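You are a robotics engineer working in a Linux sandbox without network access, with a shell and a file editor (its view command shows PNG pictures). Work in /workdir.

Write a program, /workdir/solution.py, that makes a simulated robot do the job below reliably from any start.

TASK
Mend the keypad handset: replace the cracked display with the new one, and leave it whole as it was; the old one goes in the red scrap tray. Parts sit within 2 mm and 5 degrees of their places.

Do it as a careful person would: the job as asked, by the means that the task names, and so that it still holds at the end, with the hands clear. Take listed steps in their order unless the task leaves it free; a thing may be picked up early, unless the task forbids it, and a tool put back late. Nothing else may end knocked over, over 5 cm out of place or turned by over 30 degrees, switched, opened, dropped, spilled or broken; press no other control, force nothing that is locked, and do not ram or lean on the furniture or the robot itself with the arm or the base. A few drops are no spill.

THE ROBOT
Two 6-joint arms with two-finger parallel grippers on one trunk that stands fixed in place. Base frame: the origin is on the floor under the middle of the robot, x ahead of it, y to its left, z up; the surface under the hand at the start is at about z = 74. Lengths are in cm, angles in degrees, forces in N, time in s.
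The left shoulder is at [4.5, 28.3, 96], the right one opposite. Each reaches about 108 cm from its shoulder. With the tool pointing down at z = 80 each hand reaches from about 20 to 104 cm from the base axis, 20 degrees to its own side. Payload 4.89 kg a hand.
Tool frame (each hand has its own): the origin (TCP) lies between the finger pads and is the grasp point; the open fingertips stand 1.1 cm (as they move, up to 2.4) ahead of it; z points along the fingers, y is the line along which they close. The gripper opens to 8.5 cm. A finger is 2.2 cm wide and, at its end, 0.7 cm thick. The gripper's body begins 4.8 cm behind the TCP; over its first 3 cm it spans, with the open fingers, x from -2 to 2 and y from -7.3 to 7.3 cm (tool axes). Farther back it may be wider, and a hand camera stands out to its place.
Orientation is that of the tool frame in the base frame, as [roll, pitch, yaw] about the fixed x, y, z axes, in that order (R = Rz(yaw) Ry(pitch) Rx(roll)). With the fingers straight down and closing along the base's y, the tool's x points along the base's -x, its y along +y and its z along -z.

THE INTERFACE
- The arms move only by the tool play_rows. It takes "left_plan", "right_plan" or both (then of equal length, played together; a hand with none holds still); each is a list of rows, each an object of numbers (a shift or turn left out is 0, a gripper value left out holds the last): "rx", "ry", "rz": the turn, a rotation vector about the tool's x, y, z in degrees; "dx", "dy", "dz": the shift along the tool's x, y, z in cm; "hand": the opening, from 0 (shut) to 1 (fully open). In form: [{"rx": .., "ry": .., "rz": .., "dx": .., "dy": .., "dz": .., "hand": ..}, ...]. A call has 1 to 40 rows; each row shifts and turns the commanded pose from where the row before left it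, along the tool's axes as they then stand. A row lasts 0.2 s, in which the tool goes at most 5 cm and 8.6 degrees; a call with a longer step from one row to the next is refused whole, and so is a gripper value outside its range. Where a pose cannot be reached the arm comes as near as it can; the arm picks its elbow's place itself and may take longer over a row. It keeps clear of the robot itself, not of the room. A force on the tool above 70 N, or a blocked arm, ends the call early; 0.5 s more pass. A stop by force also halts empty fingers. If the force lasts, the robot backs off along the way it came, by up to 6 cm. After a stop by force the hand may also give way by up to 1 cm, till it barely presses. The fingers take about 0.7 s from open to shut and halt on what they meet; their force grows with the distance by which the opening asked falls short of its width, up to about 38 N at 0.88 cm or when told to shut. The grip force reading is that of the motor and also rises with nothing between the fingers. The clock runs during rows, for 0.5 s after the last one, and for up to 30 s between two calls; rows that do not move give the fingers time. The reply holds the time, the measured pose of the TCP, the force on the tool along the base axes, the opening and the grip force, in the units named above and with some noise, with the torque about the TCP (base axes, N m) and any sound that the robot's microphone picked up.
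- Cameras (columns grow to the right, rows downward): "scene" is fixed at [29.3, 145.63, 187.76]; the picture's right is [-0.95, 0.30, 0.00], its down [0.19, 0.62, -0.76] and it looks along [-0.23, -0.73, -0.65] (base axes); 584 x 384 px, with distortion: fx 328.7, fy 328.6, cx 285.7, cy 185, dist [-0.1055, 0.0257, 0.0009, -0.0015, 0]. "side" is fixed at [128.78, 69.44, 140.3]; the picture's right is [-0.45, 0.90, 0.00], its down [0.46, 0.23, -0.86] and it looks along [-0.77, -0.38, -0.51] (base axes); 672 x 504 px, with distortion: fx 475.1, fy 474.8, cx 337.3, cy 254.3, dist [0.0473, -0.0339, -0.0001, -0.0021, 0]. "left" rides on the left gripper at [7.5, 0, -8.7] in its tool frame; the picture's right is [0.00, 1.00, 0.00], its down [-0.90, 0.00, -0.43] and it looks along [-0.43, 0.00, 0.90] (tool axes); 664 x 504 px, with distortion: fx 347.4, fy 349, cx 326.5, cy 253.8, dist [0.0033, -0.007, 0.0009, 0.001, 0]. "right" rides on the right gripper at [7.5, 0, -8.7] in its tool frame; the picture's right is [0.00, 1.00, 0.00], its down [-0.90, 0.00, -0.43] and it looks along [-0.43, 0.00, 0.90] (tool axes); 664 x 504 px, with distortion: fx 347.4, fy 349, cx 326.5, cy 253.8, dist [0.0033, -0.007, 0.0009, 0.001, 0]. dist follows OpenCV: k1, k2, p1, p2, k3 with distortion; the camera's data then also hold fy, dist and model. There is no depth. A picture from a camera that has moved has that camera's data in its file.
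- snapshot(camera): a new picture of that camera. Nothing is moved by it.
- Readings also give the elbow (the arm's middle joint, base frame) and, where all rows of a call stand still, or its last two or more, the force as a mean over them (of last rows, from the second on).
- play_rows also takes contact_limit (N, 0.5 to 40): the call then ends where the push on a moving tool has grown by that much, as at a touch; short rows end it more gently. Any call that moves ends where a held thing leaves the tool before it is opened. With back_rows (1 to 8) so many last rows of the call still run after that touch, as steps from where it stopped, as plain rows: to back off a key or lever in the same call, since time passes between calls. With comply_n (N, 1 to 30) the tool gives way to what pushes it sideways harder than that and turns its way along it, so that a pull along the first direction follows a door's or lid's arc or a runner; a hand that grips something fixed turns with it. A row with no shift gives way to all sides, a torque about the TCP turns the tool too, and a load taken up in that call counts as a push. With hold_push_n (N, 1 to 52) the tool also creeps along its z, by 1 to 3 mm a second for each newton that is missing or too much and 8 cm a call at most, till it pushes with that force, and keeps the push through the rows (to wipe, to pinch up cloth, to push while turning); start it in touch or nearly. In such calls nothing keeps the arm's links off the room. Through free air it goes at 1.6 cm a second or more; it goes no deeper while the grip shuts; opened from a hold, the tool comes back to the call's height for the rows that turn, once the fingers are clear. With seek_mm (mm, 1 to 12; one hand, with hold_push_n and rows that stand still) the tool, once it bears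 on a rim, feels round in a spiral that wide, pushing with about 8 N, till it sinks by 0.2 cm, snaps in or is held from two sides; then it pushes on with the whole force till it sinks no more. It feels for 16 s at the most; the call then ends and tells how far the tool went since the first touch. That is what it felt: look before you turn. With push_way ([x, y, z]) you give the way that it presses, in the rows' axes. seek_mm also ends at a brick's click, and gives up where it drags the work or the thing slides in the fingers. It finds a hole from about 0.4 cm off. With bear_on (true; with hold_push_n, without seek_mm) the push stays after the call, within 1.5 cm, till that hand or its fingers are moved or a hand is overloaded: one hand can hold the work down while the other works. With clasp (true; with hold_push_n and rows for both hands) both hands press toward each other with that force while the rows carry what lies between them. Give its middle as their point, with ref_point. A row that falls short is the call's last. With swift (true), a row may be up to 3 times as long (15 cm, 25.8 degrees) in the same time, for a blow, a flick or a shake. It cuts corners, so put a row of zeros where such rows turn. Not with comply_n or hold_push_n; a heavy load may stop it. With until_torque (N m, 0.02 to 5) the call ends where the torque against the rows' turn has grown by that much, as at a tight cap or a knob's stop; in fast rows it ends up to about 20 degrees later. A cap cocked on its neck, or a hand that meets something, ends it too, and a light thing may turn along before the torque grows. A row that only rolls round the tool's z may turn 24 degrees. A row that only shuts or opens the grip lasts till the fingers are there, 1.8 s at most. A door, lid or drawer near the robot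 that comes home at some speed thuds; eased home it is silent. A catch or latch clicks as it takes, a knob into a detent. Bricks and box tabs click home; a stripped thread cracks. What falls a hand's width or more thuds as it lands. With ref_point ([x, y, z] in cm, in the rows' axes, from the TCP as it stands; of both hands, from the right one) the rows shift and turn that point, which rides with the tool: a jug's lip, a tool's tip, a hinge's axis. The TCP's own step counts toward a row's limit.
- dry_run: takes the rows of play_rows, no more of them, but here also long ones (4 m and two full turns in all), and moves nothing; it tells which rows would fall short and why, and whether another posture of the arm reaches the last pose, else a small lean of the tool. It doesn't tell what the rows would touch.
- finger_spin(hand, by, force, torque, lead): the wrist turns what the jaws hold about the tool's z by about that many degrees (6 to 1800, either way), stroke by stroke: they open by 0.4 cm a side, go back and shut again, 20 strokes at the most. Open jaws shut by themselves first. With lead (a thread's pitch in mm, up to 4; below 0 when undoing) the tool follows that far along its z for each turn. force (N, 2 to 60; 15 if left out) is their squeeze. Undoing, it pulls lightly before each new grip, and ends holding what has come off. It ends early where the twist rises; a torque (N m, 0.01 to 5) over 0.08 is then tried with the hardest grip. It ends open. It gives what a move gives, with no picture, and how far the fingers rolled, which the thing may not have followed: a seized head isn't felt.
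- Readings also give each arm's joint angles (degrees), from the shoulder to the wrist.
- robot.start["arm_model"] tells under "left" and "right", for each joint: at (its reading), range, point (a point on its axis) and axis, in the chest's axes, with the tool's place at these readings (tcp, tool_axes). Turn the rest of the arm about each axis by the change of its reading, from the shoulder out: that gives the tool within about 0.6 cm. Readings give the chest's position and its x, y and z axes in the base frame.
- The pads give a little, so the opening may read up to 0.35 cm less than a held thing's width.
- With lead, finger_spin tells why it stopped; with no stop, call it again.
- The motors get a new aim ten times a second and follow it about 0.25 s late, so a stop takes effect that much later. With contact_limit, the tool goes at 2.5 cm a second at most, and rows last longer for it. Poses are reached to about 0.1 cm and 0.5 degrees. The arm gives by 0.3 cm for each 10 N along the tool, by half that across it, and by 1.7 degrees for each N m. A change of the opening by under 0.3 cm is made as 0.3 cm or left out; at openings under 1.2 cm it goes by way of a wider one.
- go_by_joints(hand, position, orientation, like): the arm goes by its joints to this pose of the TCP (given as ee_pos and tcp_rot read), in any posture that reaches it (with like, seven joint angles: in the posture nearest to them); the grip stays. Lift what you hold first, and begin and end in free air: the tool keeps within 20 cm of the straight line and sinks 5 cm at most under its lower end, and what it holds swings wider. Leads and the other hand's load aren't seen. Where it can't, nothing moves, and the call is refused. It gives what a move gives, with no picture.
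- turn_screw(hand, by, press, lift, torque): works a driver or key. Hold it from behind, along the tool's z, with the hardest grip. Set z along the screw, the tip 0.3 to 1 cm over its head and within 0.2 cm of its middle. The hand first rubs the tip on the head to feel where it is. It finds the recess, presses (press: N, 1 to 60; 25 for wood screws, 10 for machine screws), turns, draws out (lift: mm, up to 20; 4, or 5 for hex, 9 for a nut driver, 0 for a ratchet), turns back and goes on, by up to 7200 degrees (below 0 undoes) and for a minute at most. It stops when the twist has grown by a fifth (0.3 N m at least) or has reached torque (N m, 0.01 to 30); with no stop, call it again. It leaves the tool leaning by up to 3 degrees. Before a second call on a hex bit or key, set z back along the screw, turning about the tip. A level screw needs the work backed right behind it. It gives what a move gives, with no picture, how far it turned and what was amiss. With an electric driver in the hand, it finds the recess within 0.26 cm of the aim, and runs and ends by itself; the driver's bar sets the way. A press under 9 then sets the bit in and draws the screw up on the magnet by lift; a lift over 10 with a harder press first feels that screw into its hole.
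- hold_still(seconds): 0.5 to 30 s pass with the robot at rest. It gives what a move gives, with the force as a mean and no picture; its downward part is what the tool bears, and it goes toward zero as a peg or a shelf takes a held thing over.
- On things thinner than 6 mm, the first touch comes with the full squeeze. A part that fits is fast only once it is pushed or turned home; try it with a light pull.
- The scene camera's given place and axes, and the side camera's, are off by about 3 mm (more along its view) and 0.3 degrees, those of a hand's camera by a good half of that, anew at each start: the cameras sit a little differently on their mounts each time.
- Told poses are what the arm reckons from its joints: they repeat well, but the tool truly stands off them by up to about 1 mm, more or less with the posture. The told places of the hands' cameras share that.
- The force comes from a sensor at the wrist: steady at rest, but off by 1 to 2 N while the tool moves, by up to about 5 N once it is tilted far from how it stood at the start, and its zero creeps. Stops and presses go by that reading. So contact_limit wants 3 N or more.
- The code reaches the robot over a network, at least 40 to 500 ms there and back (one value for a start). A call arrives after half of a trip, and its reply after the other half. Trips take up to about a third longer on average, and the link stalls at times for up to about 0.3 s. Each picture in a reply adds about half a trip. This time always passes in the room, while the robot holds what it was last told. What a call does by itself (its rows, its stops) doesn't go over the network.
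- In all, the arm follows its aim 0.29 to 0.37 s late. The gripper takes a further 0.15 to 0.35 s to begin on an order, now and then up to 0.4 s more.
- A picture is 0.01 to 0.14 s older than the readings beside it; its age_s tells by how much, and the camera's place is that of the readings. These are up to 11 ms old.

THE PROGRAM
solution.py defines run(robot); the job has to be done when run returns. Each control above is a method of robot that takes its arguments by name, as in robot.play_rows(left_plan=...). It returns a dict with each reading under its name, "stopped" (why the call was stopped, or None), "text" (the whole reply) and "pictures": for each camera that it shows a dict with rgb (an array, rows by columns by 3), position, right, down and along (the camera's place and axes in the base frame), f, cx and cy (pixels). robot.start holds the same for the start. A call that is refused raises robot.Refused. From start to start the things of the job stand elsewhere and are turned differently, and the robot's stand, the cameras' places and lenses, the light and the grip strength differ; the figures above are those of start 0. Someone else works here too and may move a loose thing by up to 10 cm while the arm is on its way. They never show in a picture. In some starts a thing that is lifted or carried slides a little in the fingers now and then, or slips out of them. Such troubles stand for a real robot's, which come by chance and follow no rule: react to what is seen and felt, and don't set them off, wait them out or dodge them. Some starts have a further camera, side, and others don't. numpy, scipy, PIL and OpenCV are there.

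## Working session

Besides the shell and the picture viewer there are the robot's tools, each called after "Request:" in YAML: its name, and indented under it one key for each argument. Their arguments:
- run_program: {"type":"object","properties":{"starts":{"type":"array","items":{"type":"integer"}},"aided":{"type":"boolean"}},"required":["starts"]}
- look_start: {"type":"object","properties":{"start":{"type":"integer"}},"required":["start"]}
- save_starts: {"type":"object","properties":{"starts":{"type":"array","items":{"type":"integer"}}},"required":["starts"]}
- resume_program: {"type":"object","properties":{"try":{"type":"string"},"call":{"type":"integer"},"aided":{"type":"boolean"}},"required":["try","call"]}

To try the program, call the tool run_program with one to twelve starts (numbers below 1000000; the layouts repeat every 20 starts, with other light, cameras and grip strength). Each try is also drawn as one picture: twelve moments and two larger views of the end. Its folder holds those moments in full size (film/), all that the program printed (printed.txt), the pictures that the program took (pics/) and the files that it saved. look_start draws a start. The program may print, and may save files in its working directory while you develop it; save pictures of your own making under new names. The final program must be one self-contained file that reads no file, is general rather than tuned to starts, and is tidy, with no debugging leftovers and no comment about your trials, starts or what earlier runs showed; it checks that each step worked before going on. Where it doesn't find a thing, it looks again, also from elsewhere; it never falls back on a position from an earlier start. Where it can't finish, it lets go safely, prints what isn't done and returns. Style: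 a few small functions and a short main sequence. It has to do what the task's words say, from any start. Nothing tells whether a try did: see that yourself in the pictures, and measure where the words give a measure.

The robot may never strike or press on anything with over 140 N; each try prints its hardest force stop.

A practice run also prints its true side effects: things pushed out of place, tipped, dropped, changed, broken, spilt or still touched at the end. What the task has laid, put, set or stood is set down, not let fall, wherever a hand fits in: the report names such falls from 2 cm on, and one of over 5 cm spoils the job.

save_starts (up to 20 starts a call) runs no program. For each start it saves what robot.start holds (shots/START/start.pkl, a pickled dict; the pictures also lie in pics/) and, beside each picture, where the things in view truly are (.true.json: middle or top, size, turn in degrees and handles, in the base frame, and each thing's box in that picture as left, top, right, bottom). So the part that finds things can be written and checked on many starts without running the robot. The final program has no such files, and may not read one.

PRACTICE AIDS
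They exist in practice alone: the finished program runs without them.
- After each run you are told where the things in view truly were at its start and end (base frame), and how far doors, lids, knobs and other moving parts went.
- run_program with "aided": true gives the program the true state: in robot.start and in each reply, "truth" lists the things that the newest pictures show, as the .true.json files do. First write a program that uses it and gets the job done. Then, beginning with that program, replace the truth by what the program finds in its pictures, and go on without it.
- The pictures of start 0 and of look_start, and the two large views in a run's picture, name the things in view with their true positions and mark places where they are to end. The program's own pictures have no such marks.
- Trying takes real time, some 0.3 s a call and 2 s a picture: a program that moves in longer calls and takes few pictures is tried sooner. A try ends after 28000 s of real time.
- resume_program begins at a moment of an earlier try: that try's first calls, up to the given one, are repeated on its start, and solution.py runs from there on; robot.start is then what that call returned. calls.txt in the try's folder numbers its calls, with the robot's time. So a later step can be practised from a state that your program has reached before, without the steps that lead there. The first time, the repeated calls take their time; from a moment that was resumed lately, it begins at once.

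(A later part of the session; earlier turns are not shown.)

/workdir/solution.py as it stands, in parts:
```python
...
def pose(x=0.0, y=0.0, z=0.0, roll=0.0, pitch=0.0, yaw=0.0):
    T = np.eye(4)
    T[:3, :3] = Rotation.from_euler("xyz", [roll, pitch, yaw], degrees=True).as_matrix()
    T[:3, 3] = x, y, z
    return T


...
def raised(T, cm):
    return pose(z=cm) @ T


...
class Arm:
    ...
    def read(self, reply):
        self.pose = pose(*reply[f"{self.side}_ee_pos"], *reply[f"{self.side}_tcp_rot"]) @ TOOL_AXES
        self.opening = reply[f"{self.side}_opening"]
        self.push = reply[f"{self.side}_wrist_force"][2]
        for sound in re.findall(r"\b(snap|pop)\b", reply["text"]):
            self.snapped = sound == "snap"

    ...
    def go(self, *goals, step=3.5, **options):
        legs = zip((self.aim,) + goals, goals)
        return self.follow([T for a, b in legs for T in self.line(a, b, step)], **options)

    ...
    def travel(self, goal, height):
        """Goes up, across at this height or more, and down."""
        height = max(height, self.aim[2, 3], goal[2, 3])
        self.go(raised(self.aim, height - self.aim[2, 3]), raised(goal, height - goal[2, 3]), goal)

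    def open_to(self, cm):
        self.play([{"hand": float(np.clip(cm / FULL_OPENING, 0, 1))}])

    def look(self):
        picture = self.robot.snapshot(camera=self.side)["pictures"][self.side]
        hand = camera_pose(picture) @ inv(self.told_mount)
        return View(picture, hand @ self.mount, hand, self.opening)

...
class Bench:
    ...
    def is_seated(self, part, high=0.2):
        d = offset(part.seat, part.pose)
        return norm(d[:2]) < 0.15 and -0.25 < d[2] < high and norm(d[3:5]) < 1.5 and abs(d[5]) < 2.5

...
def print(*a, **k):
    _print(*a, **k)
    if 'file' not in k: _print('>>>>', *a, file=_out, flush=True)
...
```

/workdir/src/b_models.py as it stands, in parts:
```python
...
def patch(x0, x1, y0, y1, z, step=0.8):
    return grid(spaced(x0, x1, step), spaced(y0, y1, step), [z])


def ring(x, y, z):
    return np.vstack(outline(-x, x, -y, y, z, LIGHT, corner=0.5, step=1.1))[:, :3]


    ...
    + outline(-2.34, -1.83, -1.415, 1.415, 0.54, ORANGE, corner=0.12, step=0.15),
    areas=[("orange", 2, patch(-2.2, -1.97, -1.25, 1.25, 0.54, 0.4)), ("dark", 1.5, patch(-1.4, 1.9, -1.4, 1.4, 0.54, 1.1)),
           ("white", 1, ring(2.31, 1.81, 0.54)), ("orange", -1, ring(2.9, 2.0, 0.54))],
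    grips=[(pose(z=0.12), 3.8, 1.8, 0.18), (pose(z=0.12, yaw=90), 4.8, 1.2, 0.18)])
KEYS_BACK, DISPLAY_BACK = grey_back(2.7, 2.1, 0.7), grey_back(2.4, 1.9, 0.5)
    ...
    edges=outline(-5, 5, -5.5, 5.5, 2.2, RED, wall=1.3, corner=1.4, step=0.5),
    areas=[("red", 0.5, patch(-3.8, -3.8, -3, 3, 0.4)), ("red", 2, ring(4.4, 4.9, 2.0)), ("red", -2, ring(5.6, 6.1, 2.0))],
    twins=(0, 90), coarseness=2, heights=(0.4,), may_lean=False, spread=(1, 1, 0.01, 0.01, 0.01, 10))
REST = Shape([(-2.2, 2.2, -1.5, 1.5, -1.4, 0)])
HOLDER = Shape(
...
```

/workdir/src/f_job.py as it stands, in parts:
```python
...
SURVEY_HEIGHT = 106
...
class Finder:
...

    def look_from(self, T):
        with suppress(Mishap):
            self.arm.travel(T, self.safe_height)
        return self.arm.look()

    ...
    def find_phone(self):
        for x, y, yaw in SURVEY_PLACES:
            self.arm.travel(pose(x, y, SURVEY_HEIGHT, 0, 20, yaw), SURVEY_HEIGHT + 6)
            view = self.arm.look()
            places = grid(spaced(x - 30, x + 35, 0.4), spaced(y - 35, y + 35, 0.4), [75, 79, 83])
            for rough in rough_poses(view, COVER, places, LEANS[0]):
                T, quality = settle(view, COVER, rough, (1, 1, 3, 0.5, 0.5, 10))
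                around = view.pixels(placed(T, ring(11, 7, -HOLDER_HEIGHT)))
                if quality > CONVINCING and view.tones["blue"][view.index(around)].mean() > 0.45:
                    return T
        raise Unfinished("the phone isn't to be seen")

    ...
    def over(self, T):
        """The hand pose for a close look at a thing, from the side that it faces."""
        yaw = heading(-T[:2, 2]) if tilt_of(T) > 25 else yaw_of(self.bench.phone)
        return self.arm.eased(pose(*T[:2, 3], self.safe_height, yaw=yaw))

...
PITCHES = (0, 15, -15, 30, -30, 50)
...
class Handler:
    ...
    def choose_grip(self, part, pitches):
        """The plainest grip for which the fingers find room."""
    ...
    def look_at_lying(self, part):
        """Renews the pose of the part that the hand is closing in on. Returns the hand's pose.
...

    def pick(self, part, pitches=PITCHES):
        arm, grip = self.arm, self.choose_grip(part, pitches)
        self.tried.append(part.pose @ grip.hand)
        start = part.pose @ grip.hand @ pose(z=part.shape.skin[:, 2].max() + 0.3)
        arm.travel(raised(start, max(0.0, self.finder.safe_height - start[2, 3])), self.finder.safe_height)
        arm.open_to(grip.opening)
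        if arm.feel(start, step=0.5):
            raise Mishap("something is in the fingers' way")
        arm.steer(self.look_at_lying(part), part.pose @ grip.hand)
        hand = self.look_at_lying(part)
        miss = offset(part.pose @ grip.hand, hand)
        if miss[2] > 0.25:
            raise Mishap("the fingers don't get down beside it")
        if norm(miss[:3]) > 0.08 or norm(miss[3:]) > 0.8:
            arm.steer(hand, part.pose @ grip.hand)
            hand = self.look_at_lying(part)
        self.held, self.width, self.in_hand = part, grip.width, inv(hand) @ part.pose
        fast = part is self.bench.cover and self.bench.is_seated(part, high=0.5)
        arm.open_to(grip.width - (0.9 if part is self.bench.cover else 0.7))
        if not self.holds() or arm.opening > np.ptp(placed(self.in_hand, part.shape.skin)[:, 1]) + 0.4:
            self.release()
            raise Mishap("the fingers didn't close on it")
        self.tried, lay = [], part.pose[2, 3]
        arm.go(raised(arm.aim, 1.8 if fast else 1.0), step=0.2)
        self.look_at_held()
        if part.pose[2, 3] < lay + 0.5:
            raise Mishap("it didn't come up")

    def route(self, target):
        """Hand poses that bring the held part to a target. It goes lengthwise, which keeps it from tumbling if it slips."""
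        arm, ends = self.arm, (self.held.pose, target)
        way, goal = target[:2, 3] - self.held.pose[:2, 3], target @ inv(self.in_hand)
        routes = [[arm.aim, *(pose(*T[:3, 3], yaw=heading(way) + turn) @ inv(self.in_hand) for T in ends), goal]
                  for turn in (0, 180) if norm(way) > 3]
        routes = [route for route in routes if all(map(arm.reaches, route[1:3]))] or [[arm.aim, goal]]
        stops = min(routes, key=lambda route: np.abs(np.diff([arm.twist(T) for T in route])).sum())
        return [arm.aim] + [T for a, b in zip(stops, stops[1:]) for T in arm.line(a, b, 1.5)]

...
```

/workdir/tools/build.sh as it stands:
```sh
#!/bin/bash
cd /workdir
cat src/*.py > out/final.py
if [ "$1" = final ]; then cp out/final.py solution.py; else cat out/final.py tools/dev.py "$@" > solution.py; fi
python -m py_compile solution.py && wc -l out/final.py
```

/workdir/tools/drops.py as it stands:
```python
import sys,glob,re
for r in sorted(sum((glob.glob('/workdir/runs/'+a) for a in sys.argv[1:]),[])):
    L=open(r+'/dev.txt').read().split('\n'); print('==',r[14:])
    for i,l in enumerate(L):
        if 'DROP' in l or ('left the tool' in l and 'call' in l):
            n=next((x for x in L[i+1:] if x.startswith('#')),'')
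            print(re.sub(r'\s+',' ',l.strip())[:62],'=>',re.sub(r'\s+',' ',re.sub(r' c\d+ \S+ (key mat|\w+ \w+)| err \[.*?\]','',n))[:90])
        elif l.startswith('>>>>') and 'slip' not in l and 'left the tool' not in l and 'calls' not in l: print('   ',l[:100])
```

Request:
run_program:
  starts: [87,80,83,86]
  aided: true

```text
start 87: the program ran to its end; ended at 640 s after 375 calls; force stops 0; side effects: none; picture: runs/025_start87/film.png
truly, at the start (base frame, cm): new display middle [33.6, -8.2, 75.8], turned -67.0 degrees; inner frame middle [44.7, 10.5, 78.1], turned -90.0 degrees; key mat middle [41.9, 10.5, 78.7], turned -90.0 degrees; phone body middle [44.8, 10.5, 77.4], turned -90.0 degrees; front cover middle [44.8, 10.5, 78.2], turned -90.0 degrees; cracked display middle [47.8, 10.5, 77.9], turned -90.0 degrees; keypad scrap top [52.1, 0.6, 74.6], turned -18.0 degrees; red scrap tray middle [52.1, 0.6, 75.3], turned -18.0 degrees; leaflet middle [75.1, 7.8, 87.3], turned -96.0 degrees; display rest middle [33.6, -8.2, 74.9], turned -67.0 degrees; boxed phone middle [49.8, 46.0, 74.8], turned -2.0 degrees
truly, at the end (base frame, cm): new display middle [47.8, 10.5, 77.9], turned -90.0 degrees; inner frame middle [44.8, 10.5, 78.1], turned -90.0 degrees; key mat middle [41.9, 10.5, 78.7], turned -90.0 degrees; phone body middle [44.8, 10.5, 77.4], turned -90.0 degrees; front cover middle [44.8, 10.5, 78.2], turned -90.0 degrees; cracked display middle [51.9, 0.7, 74.8], turned -108.0 degrees; keypad scrap top [52.1, 0.6, 74.6], turned -18.0 degrees; red scrap tray middle [52.1, 0.6, 75.3], turned -18.0 degrees; display rest middle [33.6, -8.2, 74.9], turned -67.0 degrees; leaflet middle [75.1, 7.8, 87.3], turned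 -96.0 degrees; boxed phone middle [49.8, 46.0, 74.8], turned -2.0 degrees; black charger middle [34.7, 46.1, 75.0], turned 5.0 degrees
truly, parts that move: brown mailer right inner wall turns from 90 (shut) to 0 (open) degrees: 0 at the start, 0 to 0 on the way, 0 at the end; brown mailer right wall top turns from 90 (shut) to 0 (open) degrees: 0 at the start, 0 to 0 on the way, 0 at the end; brown mailer right outer wall turns from 90 (shut) to 0 (open) degrees: -0 at the start, -0 to -0 on the way, -0 at the end; brown mailer right back ear turns from 90 (shut) to 0 (open) degrees: 0 at the start, 0 to 0 on the way, 0 at the end; brown mailer right front ear turns from 90 (shut) to 0 (open) degrees: -0 at the start, -0 to -0 on the way, -0 at the end; brown mailer right lid wing turns from 90 (shut) to 0 (open) degrees: 0 at the start, 0 to 0 on the way, 0 at the end
front cover: simulated slip
inner frame: simulated slip
inner frame: simulated slip
key mat: it isn't where it was
front cover: simulated slip
front cover: simulated slip
The handset is mended.
calls 375 pictures 121 time 639.9

start 80: the program ran to its end; ended at 703 s after 443 calls; force stops 0; side effects: none; picture: runs/025_start80/film.png
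truly, at the start (base frame, cm): new display middle [47.0, 4.7, 75.8], turned -105.0 degrees; inner frame middle [60.3, 4.1, 78.1], turned -135.0 degrees; key mat middle [58.3, 6.1, 78.7], turned -135.0 degrees; phone body middle [60.3, 4.0, 77.4], turned -135.0 degrees; front cover middle [60.3, 4.0, 78.2], turned -135.0 degrees; cracked display middle [62.4, 1.9, 77.9], turned -135.0 degrees; keypad scrap top [49.6, -9.1, 74.6], turned 142.0 degrees; red scrap tray middle [49.6, -9.1, 75.3], turned 142.0 degrees; display rest middle [47.0, 4.7, 74.9], turned -105.0 degrees; leaflet middle [87.2, -11.4, 87.3], turned -132.0 degrees; black charger middle [78.3, 36.3, 75.0], turned -40.0 degrees; boxed phone middle [89.0, 25.6, 74.8], turned -47.0 degrees
truly, at the end (base frame, cm): new display middle [62.4, 1.9, 77.9], turned -135.0 degrees; inner frame middle [60.3, 4.0, 78.1], turned -135.0 degrees; key mat middle [58.3, 6.0, 78.7], turned -135.0 degrees; phone body middle [60.3, 4.0, 77.4], turned -135.0 degrees; front cover middle [60.3, 4.0, 78.2], turned -135.0 degrees; cracked display middle [49.7, -9.2, 74.8], turned -38.0 degrees; keypad scrap top [49.6, -9.1, 74.6], turned 142.0 degrees; display rest middle [47.0, 4.7, 74.9], turned -105.0 degrees; red scrap tray middle [49.6, -9.1, 75.3], turned 142.0 degrees; leaflet middle [87.2, -11.4, 87.3], turned -132.0 degrees; boxed phone middle [89.0, 25.6, 74.8], turned -47.0 degrees; black charger middle [78.3, 36.3, 75.0], turned -40.0 degrees
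truly, parts that move: brown mailer right inner wall turns from 90 (shut) to 0 (open) degrees: 0 at the start, 0 to 0 on the way, 0 at the end; brown mailer right wall top turns from 90 (shut) to 0 (open) degrees: 0 at the start, 0 to 0 on the way, 0 at the end; brown mailer right outer wall turns from 90 (shut) to 0 (open) degrees: -0 at the start, -0 to -0 on the way, -0 at the end; brown mailer right front ear turns from 90 (shut) to 0 (open) degrees: -0 at the start, -0 to -0 on the way, -0 at the end; brown mailer right back ear turns from 90 (shut) to 0 (open) degrees: 0 at the start, 0 to 0 on the way, 0 at the end
front cover: simulated slip
front cover: simulated slip
inner frame: simulated slip
cracked display: stopped in row 14 (left hand): the held thing left the tool; the commanded pose is now the measured one
inner frame: simulated slip
inner frame: simulated slip
front cover: simulated slip
front cover: simulated slip
The handset is mended.
calls 443 pictures 140 time 703.0

start 83: the program ran to its end; ended at 605 s after 447 calls; force stops 0; side effects: none; picture: runs/025_start83/film.png
truly, at the start (base frame, cm): new display middle [50.4, 5.9, 75.8], turned -169.0 degrees; inner frame middle [63.8, 0.5, 78.1], turned -135.0 degrees; key mat middle [61.8, 2.5, 78.7], turned -135.0 degrees; phone body middle [63.9, 0.5, 77.4], turned -135.0 degrees; front cover middle [63.9, 0.5, 78.2], turned -135.0 degrees; cracked display middle [66.0, -1.6, 77.9], turned -135.0 degrees; keypad scrap top [52.0, -13.5, 74.6], turned -50.0 degrees; leaflet middle [88.4, -18.3, 87.3], turned -134.0 degrees; display rest middle [50.4, 5.9, 74.9], turned -169.0 degrees; red scrap tray middle [52.0, -13.5, 75.3], turned -50.0 degrees; black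 charger middle [81.9, 32.8, 75.0], turned -40.0 degrees
truly, at the end (base frame, cm): new display middle [65.9, -1.7, 77.9], turned -135.0 degrees; inner frame middle [63.8, 0.5, 78.1], turned -135.0 degrees; key mat middle [61.8, 2.5, 78.7], turned -135.0 degrees; phone body middle [63.9, 0.5, 77.4], turned -135.0 degrees; front cover middle [63.9, 0.5, 78.2], turned -135.0 degrees; cracked display middle [52.0, -13.6, 74.8], turned -140.0 degrees; keypad scrap top [52.0, -13.5, 74.6], turned -50.0 degrees; display rest middle [50.4, 5.9, 74.9], turned -169.0 degrees; red scrap tray middle [52.0, -13.5, 75.3], turned -50.0 degrees; leaflet middle [88.4, -18.3, 87.3], turned -134.0 degrees; boxed phone middle [92.5, 22.0, 74.8], turned -47.0 degrees; black charger middle [81.9, 32.8, 75.0], turned -40.0 degrees
truly, parts that move: brown mailer right inner wall turns from 90 (shut) to 0 (open) degrees: 0 at the start, 0 to 0 on the way, 0 at the end; brown mailer right wall top turns from 90 (shut) to 0 (open) degrees: 0 at the start, 0 to 0 on the way, 0 at the end; brown mailer right outer wall turns from 90 (shut) to 0 (open) degrees: -0 at the start, -0 to -0 on the way, -0 at the end; brown mailer right front ear turns from 90 (shut) to 0 (open) degrees: -0 at the start, -0 to -0 on the way, -0 at the end; brown mailer right back ear turns from 90 (shut) to 0 (open) degrees: 0 at the start, 0 to 0 on the way, 0 at the end; brown mailer right lid wing turns from 90 (shut) to 0 (open) degrees: 0 at the start, 0 to 0 on the way, 0 at the end
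front cover: simulated slip
front cover: simulated slip
inner frame: simulated slip
inner frame: simulated slip
inner frame: simulated slip
inner frame: simulated slip
front cover: simulated slip
front cover: simulated slip
The handset is mended.
calls 447 pictures 140 time 605.2

start 86: the program ran to its end; ended at 649 s after 489 calls; force stops 0; side effects: none; picture: runs/025_start86/film.png
truly, at the start (base frame, cm): new display middle [47.2, 4.3, 75.8], turned -141.0 degrees; inner frame middle [60.3, -3.0, 78.1], turned -135.0 degrees; key mat middle [58.3, -1.0, 78.7], turned -135.0 degrees; phone body middle [60.3, -3.0, 77.4], turned -135.0 degrees; front cover middle [60.3, -3.0, 78.2], turned -135.0 degrees; cracked display middle [62.4, -5.2, 77.9], turned -135.0 degrees; keypad scrap top [51.8, -18.6, 74.6], turned -135.0 degrees; red scrap tray middle [51.8, -18.6, 75.3], turned -135.0 degrees; leaflet middle [82.3, -24.0, 87.3], turned -136.0 degrees; black charger middle [78.3, 29.3, 75.0], turned -40.0 degrees; display rest middle [47.2, 4.3, 74.9], turned -141.0 degrees; boxed phone middle [89.0, 18.5, 74.8], turned -47.0 degrees; brown mailer right inner wall middle [87.0, 35.7, 74.1], turned to 0.0 degrees (shut 90.0, open 0.0)
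truly, at the end (base frame, cm): new display middle [62.4, -5.1, 77.9], turned -135.0 degrees; inner frame middle [60.3, -3.0, 78.1], turned -135.0 degrees; key mat middle [58.3, -1.1, 78.7], turned -135.0 degrees; phone body middle [60.3, -3.0, 77.4], turned -135.0 degrees; front cover middle [60.3, -3.0, 78.2], turned -135.0 degrees; cracked display middle [51.8, -18.1, 74.8], turned -135.0 degrees; keypad scrap top [51.8, -18.6, 74.6], turned -135.0 degrees; display rest middle [47.2, 4.3, 74.9], turned -141.0 degrees; red scrap tray middle [51.8, -18.6, 75.3], turned -135.0 degrees; leaflet middle [82.3, -24.0, 87.3], turned -136.0 degrees; boxed phone middle [89.0, 18.5, 74.8], turned -47.0 degrees; black charger middle [78.3, 29.3, 75.0], turned -40.0 degrees
truly, parts that move: brown mailer right inner wall turns from 90 (shut) to 0 (open) degrees: 0 at the start, 0 to 0 on the way, 0 at the end; brown mailer right wall top turns from 90 (shut) to 0 (open) degrees: 0 at the start, 0 to 0 on the way, 0 at the end; brown mailer right outer wall turns from 90 (shut) to 0 (open) degrees: -0 at the start, -0 to -0 on the way, -0 at the end; brown mailer right front ear turns from 90 (shut) to 0 (open) degrees: -0 at the start, -0 to -0 on the way, -0 at the end; brown mailer right back ear turns from 90 (shut) to 0 (open) degrees: 0 at the start, 0 to 0 on the way, 0 at the end
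front cover: simulated slip
front cover: simulated slip
inner frame: simulated slip
inner frame: simulated slip
inner frame: simulated slip
front cover: simulated slip
front cover: simulated slip
The handset is mended.
calls 489 pictures 158 time 648.5
```

```bash
cd /workdir && python tools/drops.py '025*' | cut -c1-170; python tools/stats.py '025*' | cut -c1-170; grep -h "grip front" runs/025*/dev.txt | sed 's/  */ /g' | sort | uniq -c | sort -rn | head -20
```

```text
== 025_start80
DROP front cover from [ -3.03 4.65 2.83 -56.93] => #11 q 0.98/1.00 at [ -0.96 7.74 -2.97 -11.22 1.13 -18.57] tilt 11/11 
DROP front cover from [ -1.07 7.67 2.02 -23.05] => #16 q 0.87/1.00 at [ -1.12 7.68 -2.94 -11.03 1.17 -16.61] tilt 10/11 
DROP inner frame from [ 2.53 8.82 1.79 74.35] => #36 q 1.00/1.00 at [ 2.56 10.99 -3.21 -0.69 1.16 76.23] tilt 2/1 
call 157 t254 throw_out>scrap>carry F [0.6, 0.2, 0.5] z 80.84  => #50 q 1.00/0.90 at [ 4.72 -1.47 0.24 -3.92 -0.61 81.41] tilt 4/3 
DROP inner frame from [ 1.55 5.2 1.87 73.3 ] => #77 q 1.00/0.99 at [ 1.58 7.37 -1.39 -18.4 7.01 67.37] tilt 19/18 
DROP inner frame from [ 1.47 7.41 0.26 66.83] => #83 q 0.93/1.00 at [ 1.6 7.33 -1.36 -18.4 6.96 67.23] tilt 19/18 
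DROP front cover from [ -5.91 9.06 2.69 -57.17] => #117 q 0.85/1.00 at [ -6.02 8.79 -1.75 -14.43 -7.1 -52.24] tilt 15/15 
DROP front cover from [ -6.06 8.76 0.69 -52.07] => #122 q 0.90/1.00 at [ -5.86 9.12 -2.91 -5.03 -1.9 -45.26] tilt 5/5 
    >>>> The handset is mended.
== 025_start83
DROP front cover from [ -3.12 4.55 2.83 -57.1 ] => #11 q 0.96/0.94 at [ -2.75 5.86 -0.76 -29.63 -5.89 -39.94] tilt 29/29 
DROP front cover from [ -2.76 5.86 0.48 -39.56] => #15 q 0.96/1.00 at [ -0.78 7.61 -3.02 -6.98 0.77 -12.26] tilt 7/7 
DROP inner frame from [ 1.84 6.78 1.72 74.37] => #39 q 1.00/0.99 at [ 1.96 7.27 -1.36 -15.7 11.69 73.87] tilt 19/18 
DROP inner frame from [ 1.88 7.41 1.04 73.59] => #43 q 0.95/1.00 at [ 1.99 7.75 -1.4 -17.42 7.4 73.21] tilt 18/17 
DROP inner frame from [ 1.29 4.9 1.92 74.29] => #76 q 1.00/1.00 at [ 1.44 7.55 -1.39 -18.25 7.06 68.82] tilt 19/18 
DROP inner frame from [ 1.43 7.61 2.1 68.54] => #82 q 0.94/1.00 at [ 1.39 9.32 -2.91 -3.57 2.13 67.03] tilt 5/3 
DROP front cover from [ -3.79 5.65 2.84 -56.31] => #116 q 0.93/0.98 at [ -3.51 5.07 -0.48 -28.44 -9.94 -47.64] tilt 28/29 
DROP front cover from [ -3.59 5.08 1.99 -47.33] => #121 q 0.95/1.00 at [ -1.29 7.07 -2.85 -11.57 1.22 -12.8 ] tilt 11/11 
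    >>>> The handset is mended.
== 025_start86
DROP front cover from [ -5.21 7.95 2.83 -57.16] => #11 q 0.88/1.00 at [ -5.18 9.5 -2.98 -4.32 -1.57 -52.52] tilt 5/4 
DROP front cover from [ -5.26 9.46 1.07 -52.8 ] => #16 q 0.95/1.00 at [ -5.31 9.55 -2.95 -4.55 -1.74 -49.05] tilt 5/4 
DROP inner frame from [ 2.05 8.09 1.72 74.39] => #37 q 1.00/1.00 at [ 2.53 9.44 -2.9 -3.19 2.6 75.33] tilt 5/3 
DROP inner frame from [ 0.96 4.17 1.8 76.2 ] => #70 q 0.91/1.00 at [ 0.31 9.94 -2.97 -9.54 -6.22 68.16] tilt 11/10 
DROP inner frame from [ 2.53 9.03 1.85 74.08] => #86 q 0.94/0.99 at [ 2.22 9.72 -2.94 9.27 7.73 84.84] tilt 10/10 
DROP front cover from [ -5.36 8.32 2.79 -57.23] => #124 q 0.92/1.00 at [ -5.23 10.18 -3.27 -0.83 -1.33 -45.2 ] tilt 2/1 
DROP front cover from [ -5.88 8.94 2.96 -56.83] => #139 q 0.85/1.00 at [ -5.98 8.99 -1.77 -14.36 -6.78 -52.26] tilt 15/15 
    >>>> The handset is mended.
== 025_start87
DROP front cover from [ -4.9 9.35 2.78 -61.54] => #11 q 0.92/1.00 at [ -5.03 10.55 -3.24 -1.2 -1.41 -52.25] tilt 2/1 
DROP inner frame from [ 3.03 6.62 1.95 65.05] => #31 q 0.97/1.00 at [ 2.98 7.12 -1.31 -16.6 9.86 62.89] tilt 19/18 
DROP inner frame from [ 2.82 7.18 0.8 62.54] => #35 q 0.95/0.99 at [ 2.9 7.07 -1.3 -16.59 9.85 62.67] tilt 19/18 
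    >>>> key mat: it isn't where it was
DROP front cover from [ -4.81 8.87 2.87 -61.78] => #97 q 0.83/1.00 at [ -5.01 9.14 -1.76 -13.91 -7.07 -56.21] tilt 15/14 10.4s
DROP front cover from [ -5.04 9.08 0.67 -56.2 ] => #103 q 0.89/1.00 at [ -4.92 9.61 -2.9 -4.54 -1.78 -53.92] tilt 4/4 
    >>>> The handset is mended.
025_start80 #46 c147 throw_out>is_scrapped>tray_stays scrap tray NONE true [  1.7  -16.84  -3.39   0.     0.   -82.79] tilt 0
025_start80 #52 c164 throw_out>is_scrapped>tray_stays scrap tray NONE true [  1.7  -16.84  -3.39   0.     0.   -82.79] tilt 0
025_start83 #52 c167 throw_out>is_scrapped>tray_stays scrap tray NONE true [  1.5  -18.28  -3.4    0.     0.    85.  ] tilt 0
('cracked display', 'held') 17 qmin 0.85 errmax [0.06 0.09 0.09 0.62]
('cracked display', 'lying') 10 qmin 0.93 errmax [0.09 0.08 0.04 0.27]
('cracked display', 'search') 10 qmin 0.96 errmax [0.09 0.13 0.05 0.31]
('front cover', 'held') 71 qmin 0.98 errmax [0.25 0.24 0.09 3.67]
('front cover', 'lying') 63 qmin 0.93 errmax [0.23 0.28 0.08 3.8 ]
('front cover', 'search') 53 qmin 0.83 errmax [0.27 0.28 0.04 3.84]
('inner frame', 'held') 72 qmin 0.89 errmax [0.19 0.17 0.1  1.74]
('inner frame', 'lying') 53 qmin 0.89 errmax [0.23 0.15 0.09 1.78]
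('inner frame', 'search') 45 qmin 0.91 errmax [0.23 0.2  0.07 1.54]
('key mat', 'held') 39 qmin 0.87 errmax [0.1  0.07 0.1  0.48]
('key mat', 'lying') 17 qmin 0.94 errmax [0.07 0.06 0.05 0.31]
('key mat', 'search') 25 qmin 0.94 errmax [0.11 0.06 0.1  0.45]
('new display', 'held') 21 qmin 0.95 errmax [0.08 0.08 0.09 0.39]
('new display', 'lying') 9 qmin 0.98 errmax [0.05 0.02 0.05 0.21]
('new display', 'search') 16 qmin 0.98 errmax [0.12 0.08 0.08 0.27]
('scrap tray', 'search') 4 qmin 0.87 errmax [0.09 0.08 0.04 0.17]
('scrap tray', 'tray_stays') 14 qmin 0.80 errmax [0.08 0.29 0.03 0.26]
snap [12.4 21.  23.1 23.2]
      3  grip front cover [-0. -0. 2.24 0. 0. 0. ] 5.6 6.8 0.2s
      3  grip front cover [ 0. 0. 2.24 0. 0. -0. ] 5.6 6.8 0.2s
      3  grip front cover [ 0. 0. 2.24 -0. 0. 0. ] 5.6 6.8 0.1s
      3  grip front cover [ 0. -0. 2.24 -0. 0. -0. ] 5.6 6.8 0.1s
      2  grip front cover [-0. -0. 2.24 0. 0. 0. ] 5.6 6.8 0.1s
      2  grip front cover [ 0. 0. 2.24 0. 0. -0. ] 5.6 6.8 0.1s
      1  grip front cover [0. 0. 2.24 0. 0. 0. ] 5.6 6.8 0.2s
      1  grip front cover [0. 0. 2.24 0. 0. 0. ] 5.6 6.8 0.1s
      1  grip front cover [-1.25 -0. 2.24 0. 0. -0. ] 5.6 6.8 0.1s
      1  grip front cover [-0. 0. 2.24 0. 0. 0. ] 5.6 6.8 0.2s
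      1  grip front cover [-0. 0. 2.24 -0. 0. 0. ] 5.6 6.8 0.2s
      1  grip front cover [-0. 0. 2.24 -0. 0. -0. ] 5.6 6.8 0.2s
      1  grip front cover [-0. -0. 2.24 -0. 0. 0. ] 5.6 6.8 0.1s
      1  grip front cover [ 0. 0. 2.24 -0. 0. 0. ] 5.6 6.8 0.2s
      1  grip front cover [ 0. 0. 2.24 -0. 0. -0. ] 5.6 6.8 0.2s
      1  grip front cover [ 0. 0. 2.24 -0. 0. -0. ] 5.6 6.8 0.1s
      1  grip front cover [ 0. -0. 2.24 0. 0. 0. ] 5.6 6.8 0.2s
      1  grip front cover [ 0. -0. 2.24 -0. 0. 0. ] 5.6 6.8 0.1s
```

View /workdir/runs/025_start83/film.png

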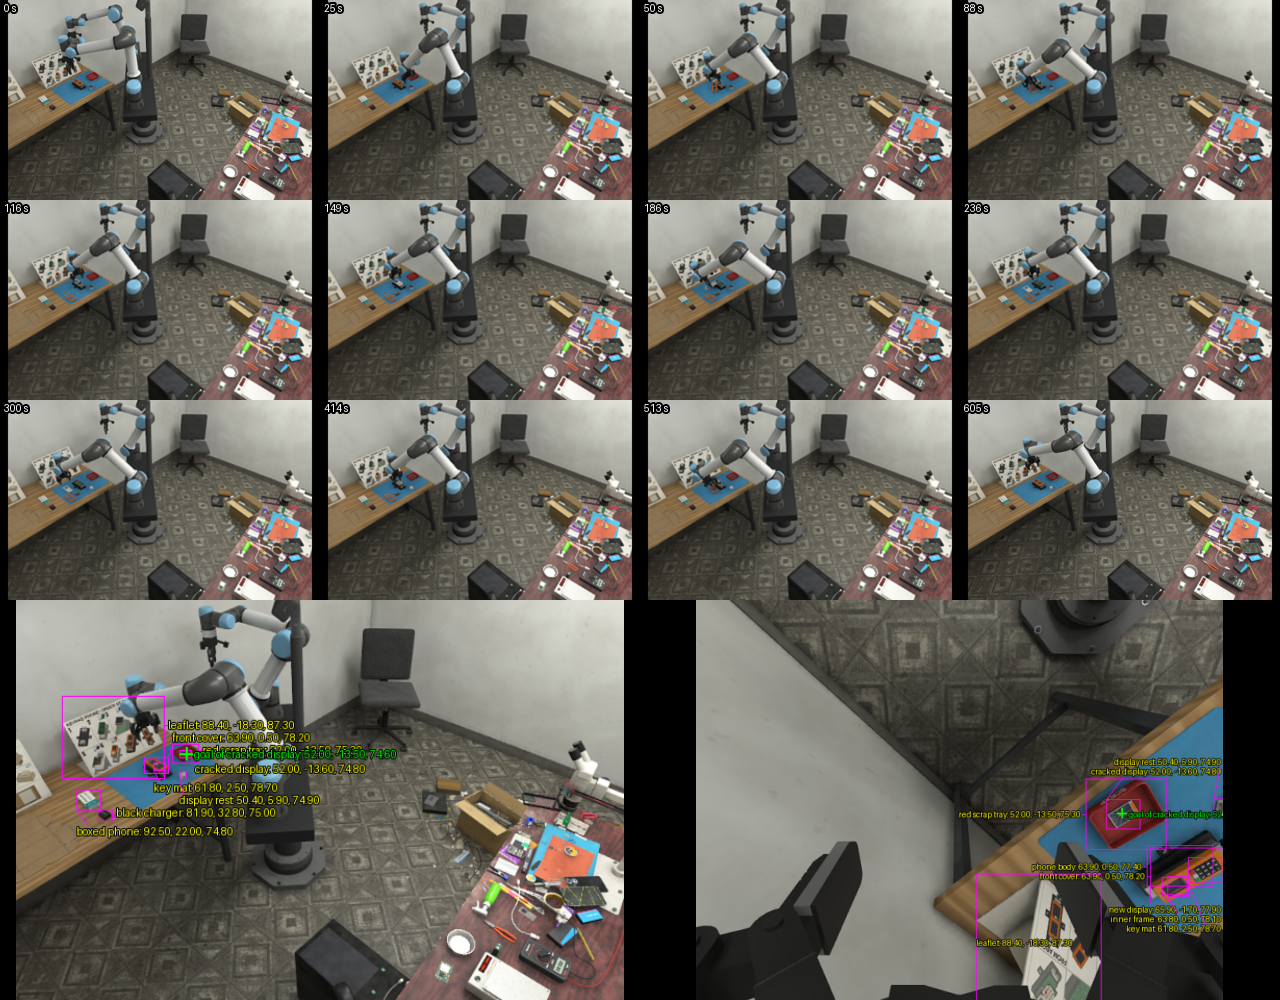

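```bash
cd /workdir && python - <<'EOF'
def edit(p,*pairs):
    s=open(p).read()
    for a,b in pairs:
        assert s.count(a)==1,(a,s.count(a))
        s=s.replace(a,b)
    open(p,'w').write(s)
edit('src/f_job.py',
 ('''    def look_from(self, T):
        with suppress(Mishap):
            self.arm.travel(T, self.safe_height)
''','''    def look_from(self, T, height=0):
        """A picture from this hand pose, or from as near to it as the arm gets."""
        with suppress(Mishap):
            self.arm.travel(T, max(height, self.safe_height))
'''),
 ('''            self.arm.travel(pose(x, y, SURVEY_HEIGHT, 0, 20, yaw), SURVEY_HEIGHT + 6)
            view = self.arm.look()
''','''            view = self.look_from(pose(x, y, SURVEY_HEIGHT, 0, 20, yaw), SURVEY_HEIGHT + 6)
'''))
EOF
tools/build.sh final; awk 'length>120{print FILENAME": "FNR": "length}' src/*.py; python - <<'EOF'
import ast,re,collections
s=open('/workdir/solution.py').read(); t=ast.parse(s)
names=collections.Counter(re.findall(r'[A-Za-z_][A-Za-z_0-9]*',s))
for n in ast.walk(t):
    if isinstance(n,(ast.FunctionDef,ast.ClassDef)) and names[n.name]<2: print('unused',n.name)
    if isinstance(n,ast.Name) and isinstance(n.ctx,ast.Store) and names[n.id]<2: print('unused',n.id)
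    if isinstance(n,ast.alias) and names[n.asname or n.name]<2: print('unused',n.name)
    if isinstance(n,ast.FunctionDef) and n.end_lineno-n.lineno>19: print('long',n.name,n.end_lineno-n.lineno+1)
EOF
python -m pyflakes solution.py 2>&1 | head
```

```text
1097 out/final.py
src/b_models.py: 134: 124
src/b_models.py: 142: 123
src/f_job.py: 214: 124
unused run
long pick 27
python3.13: No module named pyflakes
```

```bash
cd /workdir && cat > tools/edit.py <<'EOF'
def edit(p,*pairs):
    s=open(p).read()
    for a,b in pairs:
        assert s.count(a)==1,(a,s.count(a))
        s=s.replace(a,b)
    open(p,'w').write(s)
EOF
python - <<'EOF'
exec(open('tools/edit.py').read())
edit('src/b_models.py',
 ('''    areas=[("orange", 2, patch(-2.2, -1.97, -1.25, 1.25, 0.54, 0.4)), ("dark", 1.5, patch(-1.4, 1.9, -1.4, 1.4, 0.54, 1.1)),
''','''    areas=[("orange", 2, patch(-2.2, -1.97, -1.25, 1.25, 0.54, 0.4)),
           ("dark", 1.5, patch(-1.4, 1.9, -1.4, 1.4, 0.54, 1.1)),
'''),
 ('''    areas=[("red", 0.5, patch(-3.8, -3.8, -3, 3, 0.4)), ("red", 2, ring(4.4, 4.9, 2.0)), ("red", -2, ring(5.6, 6.1, 2.0))],
''','''    areas=[("red", 0.5, patch(-3.8, -3.8, -3, 3, 0.4)),
           ("red", 2, ring(4.4, 4.9, 2.0)), ("red", -2, ring(5.6, 6.1, 2.0))],
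'''))
edit('src/f_job.py',
 ('''        """Hand poses that bring the held part to a target. It goes lengthwise, which keeps it from tumbling if it slips."""
''','''        """Hand poses that bring the held part to a target. It goes lengthwise, so that a fall can't roll it over."""
'''),
 ('''    def pick(self, part, pitches=PITCHES):
        arm, grip = self.arm, self.choose_grip(part, pitches)
        self.tried.append(part.pose @ grip.hand)
        start =''','''    def approach(self, part, grip):
        """Brings the open fingers down on both sides of the part. Returns the hand's pose."""
        arm = self.arm
        start ='''),
 ('''            hand = self.look_at_lying(part)
        self.held, self.width, self.in_hand = part, grip.width, inv(hand) @ part.pose
        fast = part is self.bench.cover and self.bench.is_seated(part, high=0.5)
        arm.open_to(grip.width - (0.9 if part is self.bench.cover else 0.7))
''','''            hand = self.look_at_lying(part)
        return hand

    def pick(self, part, pitches=PITCHES):
        arm, grip, is_cover = self.arm, self.choose_grip(part, pitches), part is self.bench.cover
        self.tried.append(part.pose @ grip.hand)
        hand = self.approach(part, grip)
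        self.held, self.width, self.in_hand = part, grip.width, inv(hand) @ part.pose
        arm.open_to(grip.width - (0.9 if is_cover else 0.7))
'''),
 ('''        arm.go(raised(arm.aim, 1.8 if fast else 1.0), step=0.2)
''','''        clipped = is_cover and self.bench.is_seated(part, high=0.5)
        arm.go(raised(arm.aim, 1.8 if clipped else 1.0), step=0.2)
'''))
EOF
tools/build.sh final; awk 'length>120{print FILENAME": "FNR": "length}' src/*.py; sed -n '/def approach/,/def route/p' solution.py
```

```text
1105 out/final.py
    def approach(self, part, grip):
        """Brings the open fingers down on both sides of the part. Returns the hand's pose."""
        arm = self.arm
        start = part.pose @ grip.hand @ pose(z=part.shape.skin[:, 2].max() + 0.3)
        arm.travel(raised(start, max(0.0, self.finder.safe_height - start[2, 3])), self.finder.safe_height)
        arm.open_to(grip.opening)
        if arm.feel(start, step=0.5):
            raise Mishap("something is in the fingers' way")
        arm.steer(self.look_at_lying(part), part.pose @ grip.hand)
        hand = self.look_at_lying(part)
        miss = offset(part.pose @ grip.hand, hand)
        if miss[2] > 0.25:
            raise Mishap("the fingers don't get down beside it")
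        if norm(miss[:3]) > 0.08 or norm(miss[3:]) > 0.8:
            arm.steer(hand, part.pose @ grip.hand)
            hand = self.look_at_lying(part)
        return hand

    def pick(self, part, pitches=PITCHES):
        arm, grip, is_cover = self.arm, self.choose_grip(part, pitches), part is self.bench.cover
        self.tried.append(part.pose @ grip.hand)
        hand = self.approach(part, grip)
        self.held, self.width, self.in_hand = part, grip.width, inv(hand) @ part.pose
        arm.open_to(grip.width - (0.9 if is_cover else 0.7))
        if not self.holds() or arm.opening > np.ptp(placed(self.in_hand, part.shape.skin)[:, 1]) + 0.4:
            self.release()
            raise Mishap("the fingers didn't close on it")
        self.tried, lay = [], part.pose[2, 3]
        clipped = is_cover and self.bench.is_seated(part, high=0.5)
        arm.go(raised(arm.aim, 1.8 if clipped else 1.0), step=0.2)
        self.look_at_held()
        if part.pose[2, 3] < lay + 0.5:
            raise Mishap("it didn't come up")

    def route(self, target):
```

```bash
cd /workdir && tools/build.sh
```

```text
1105 out/final.py
```

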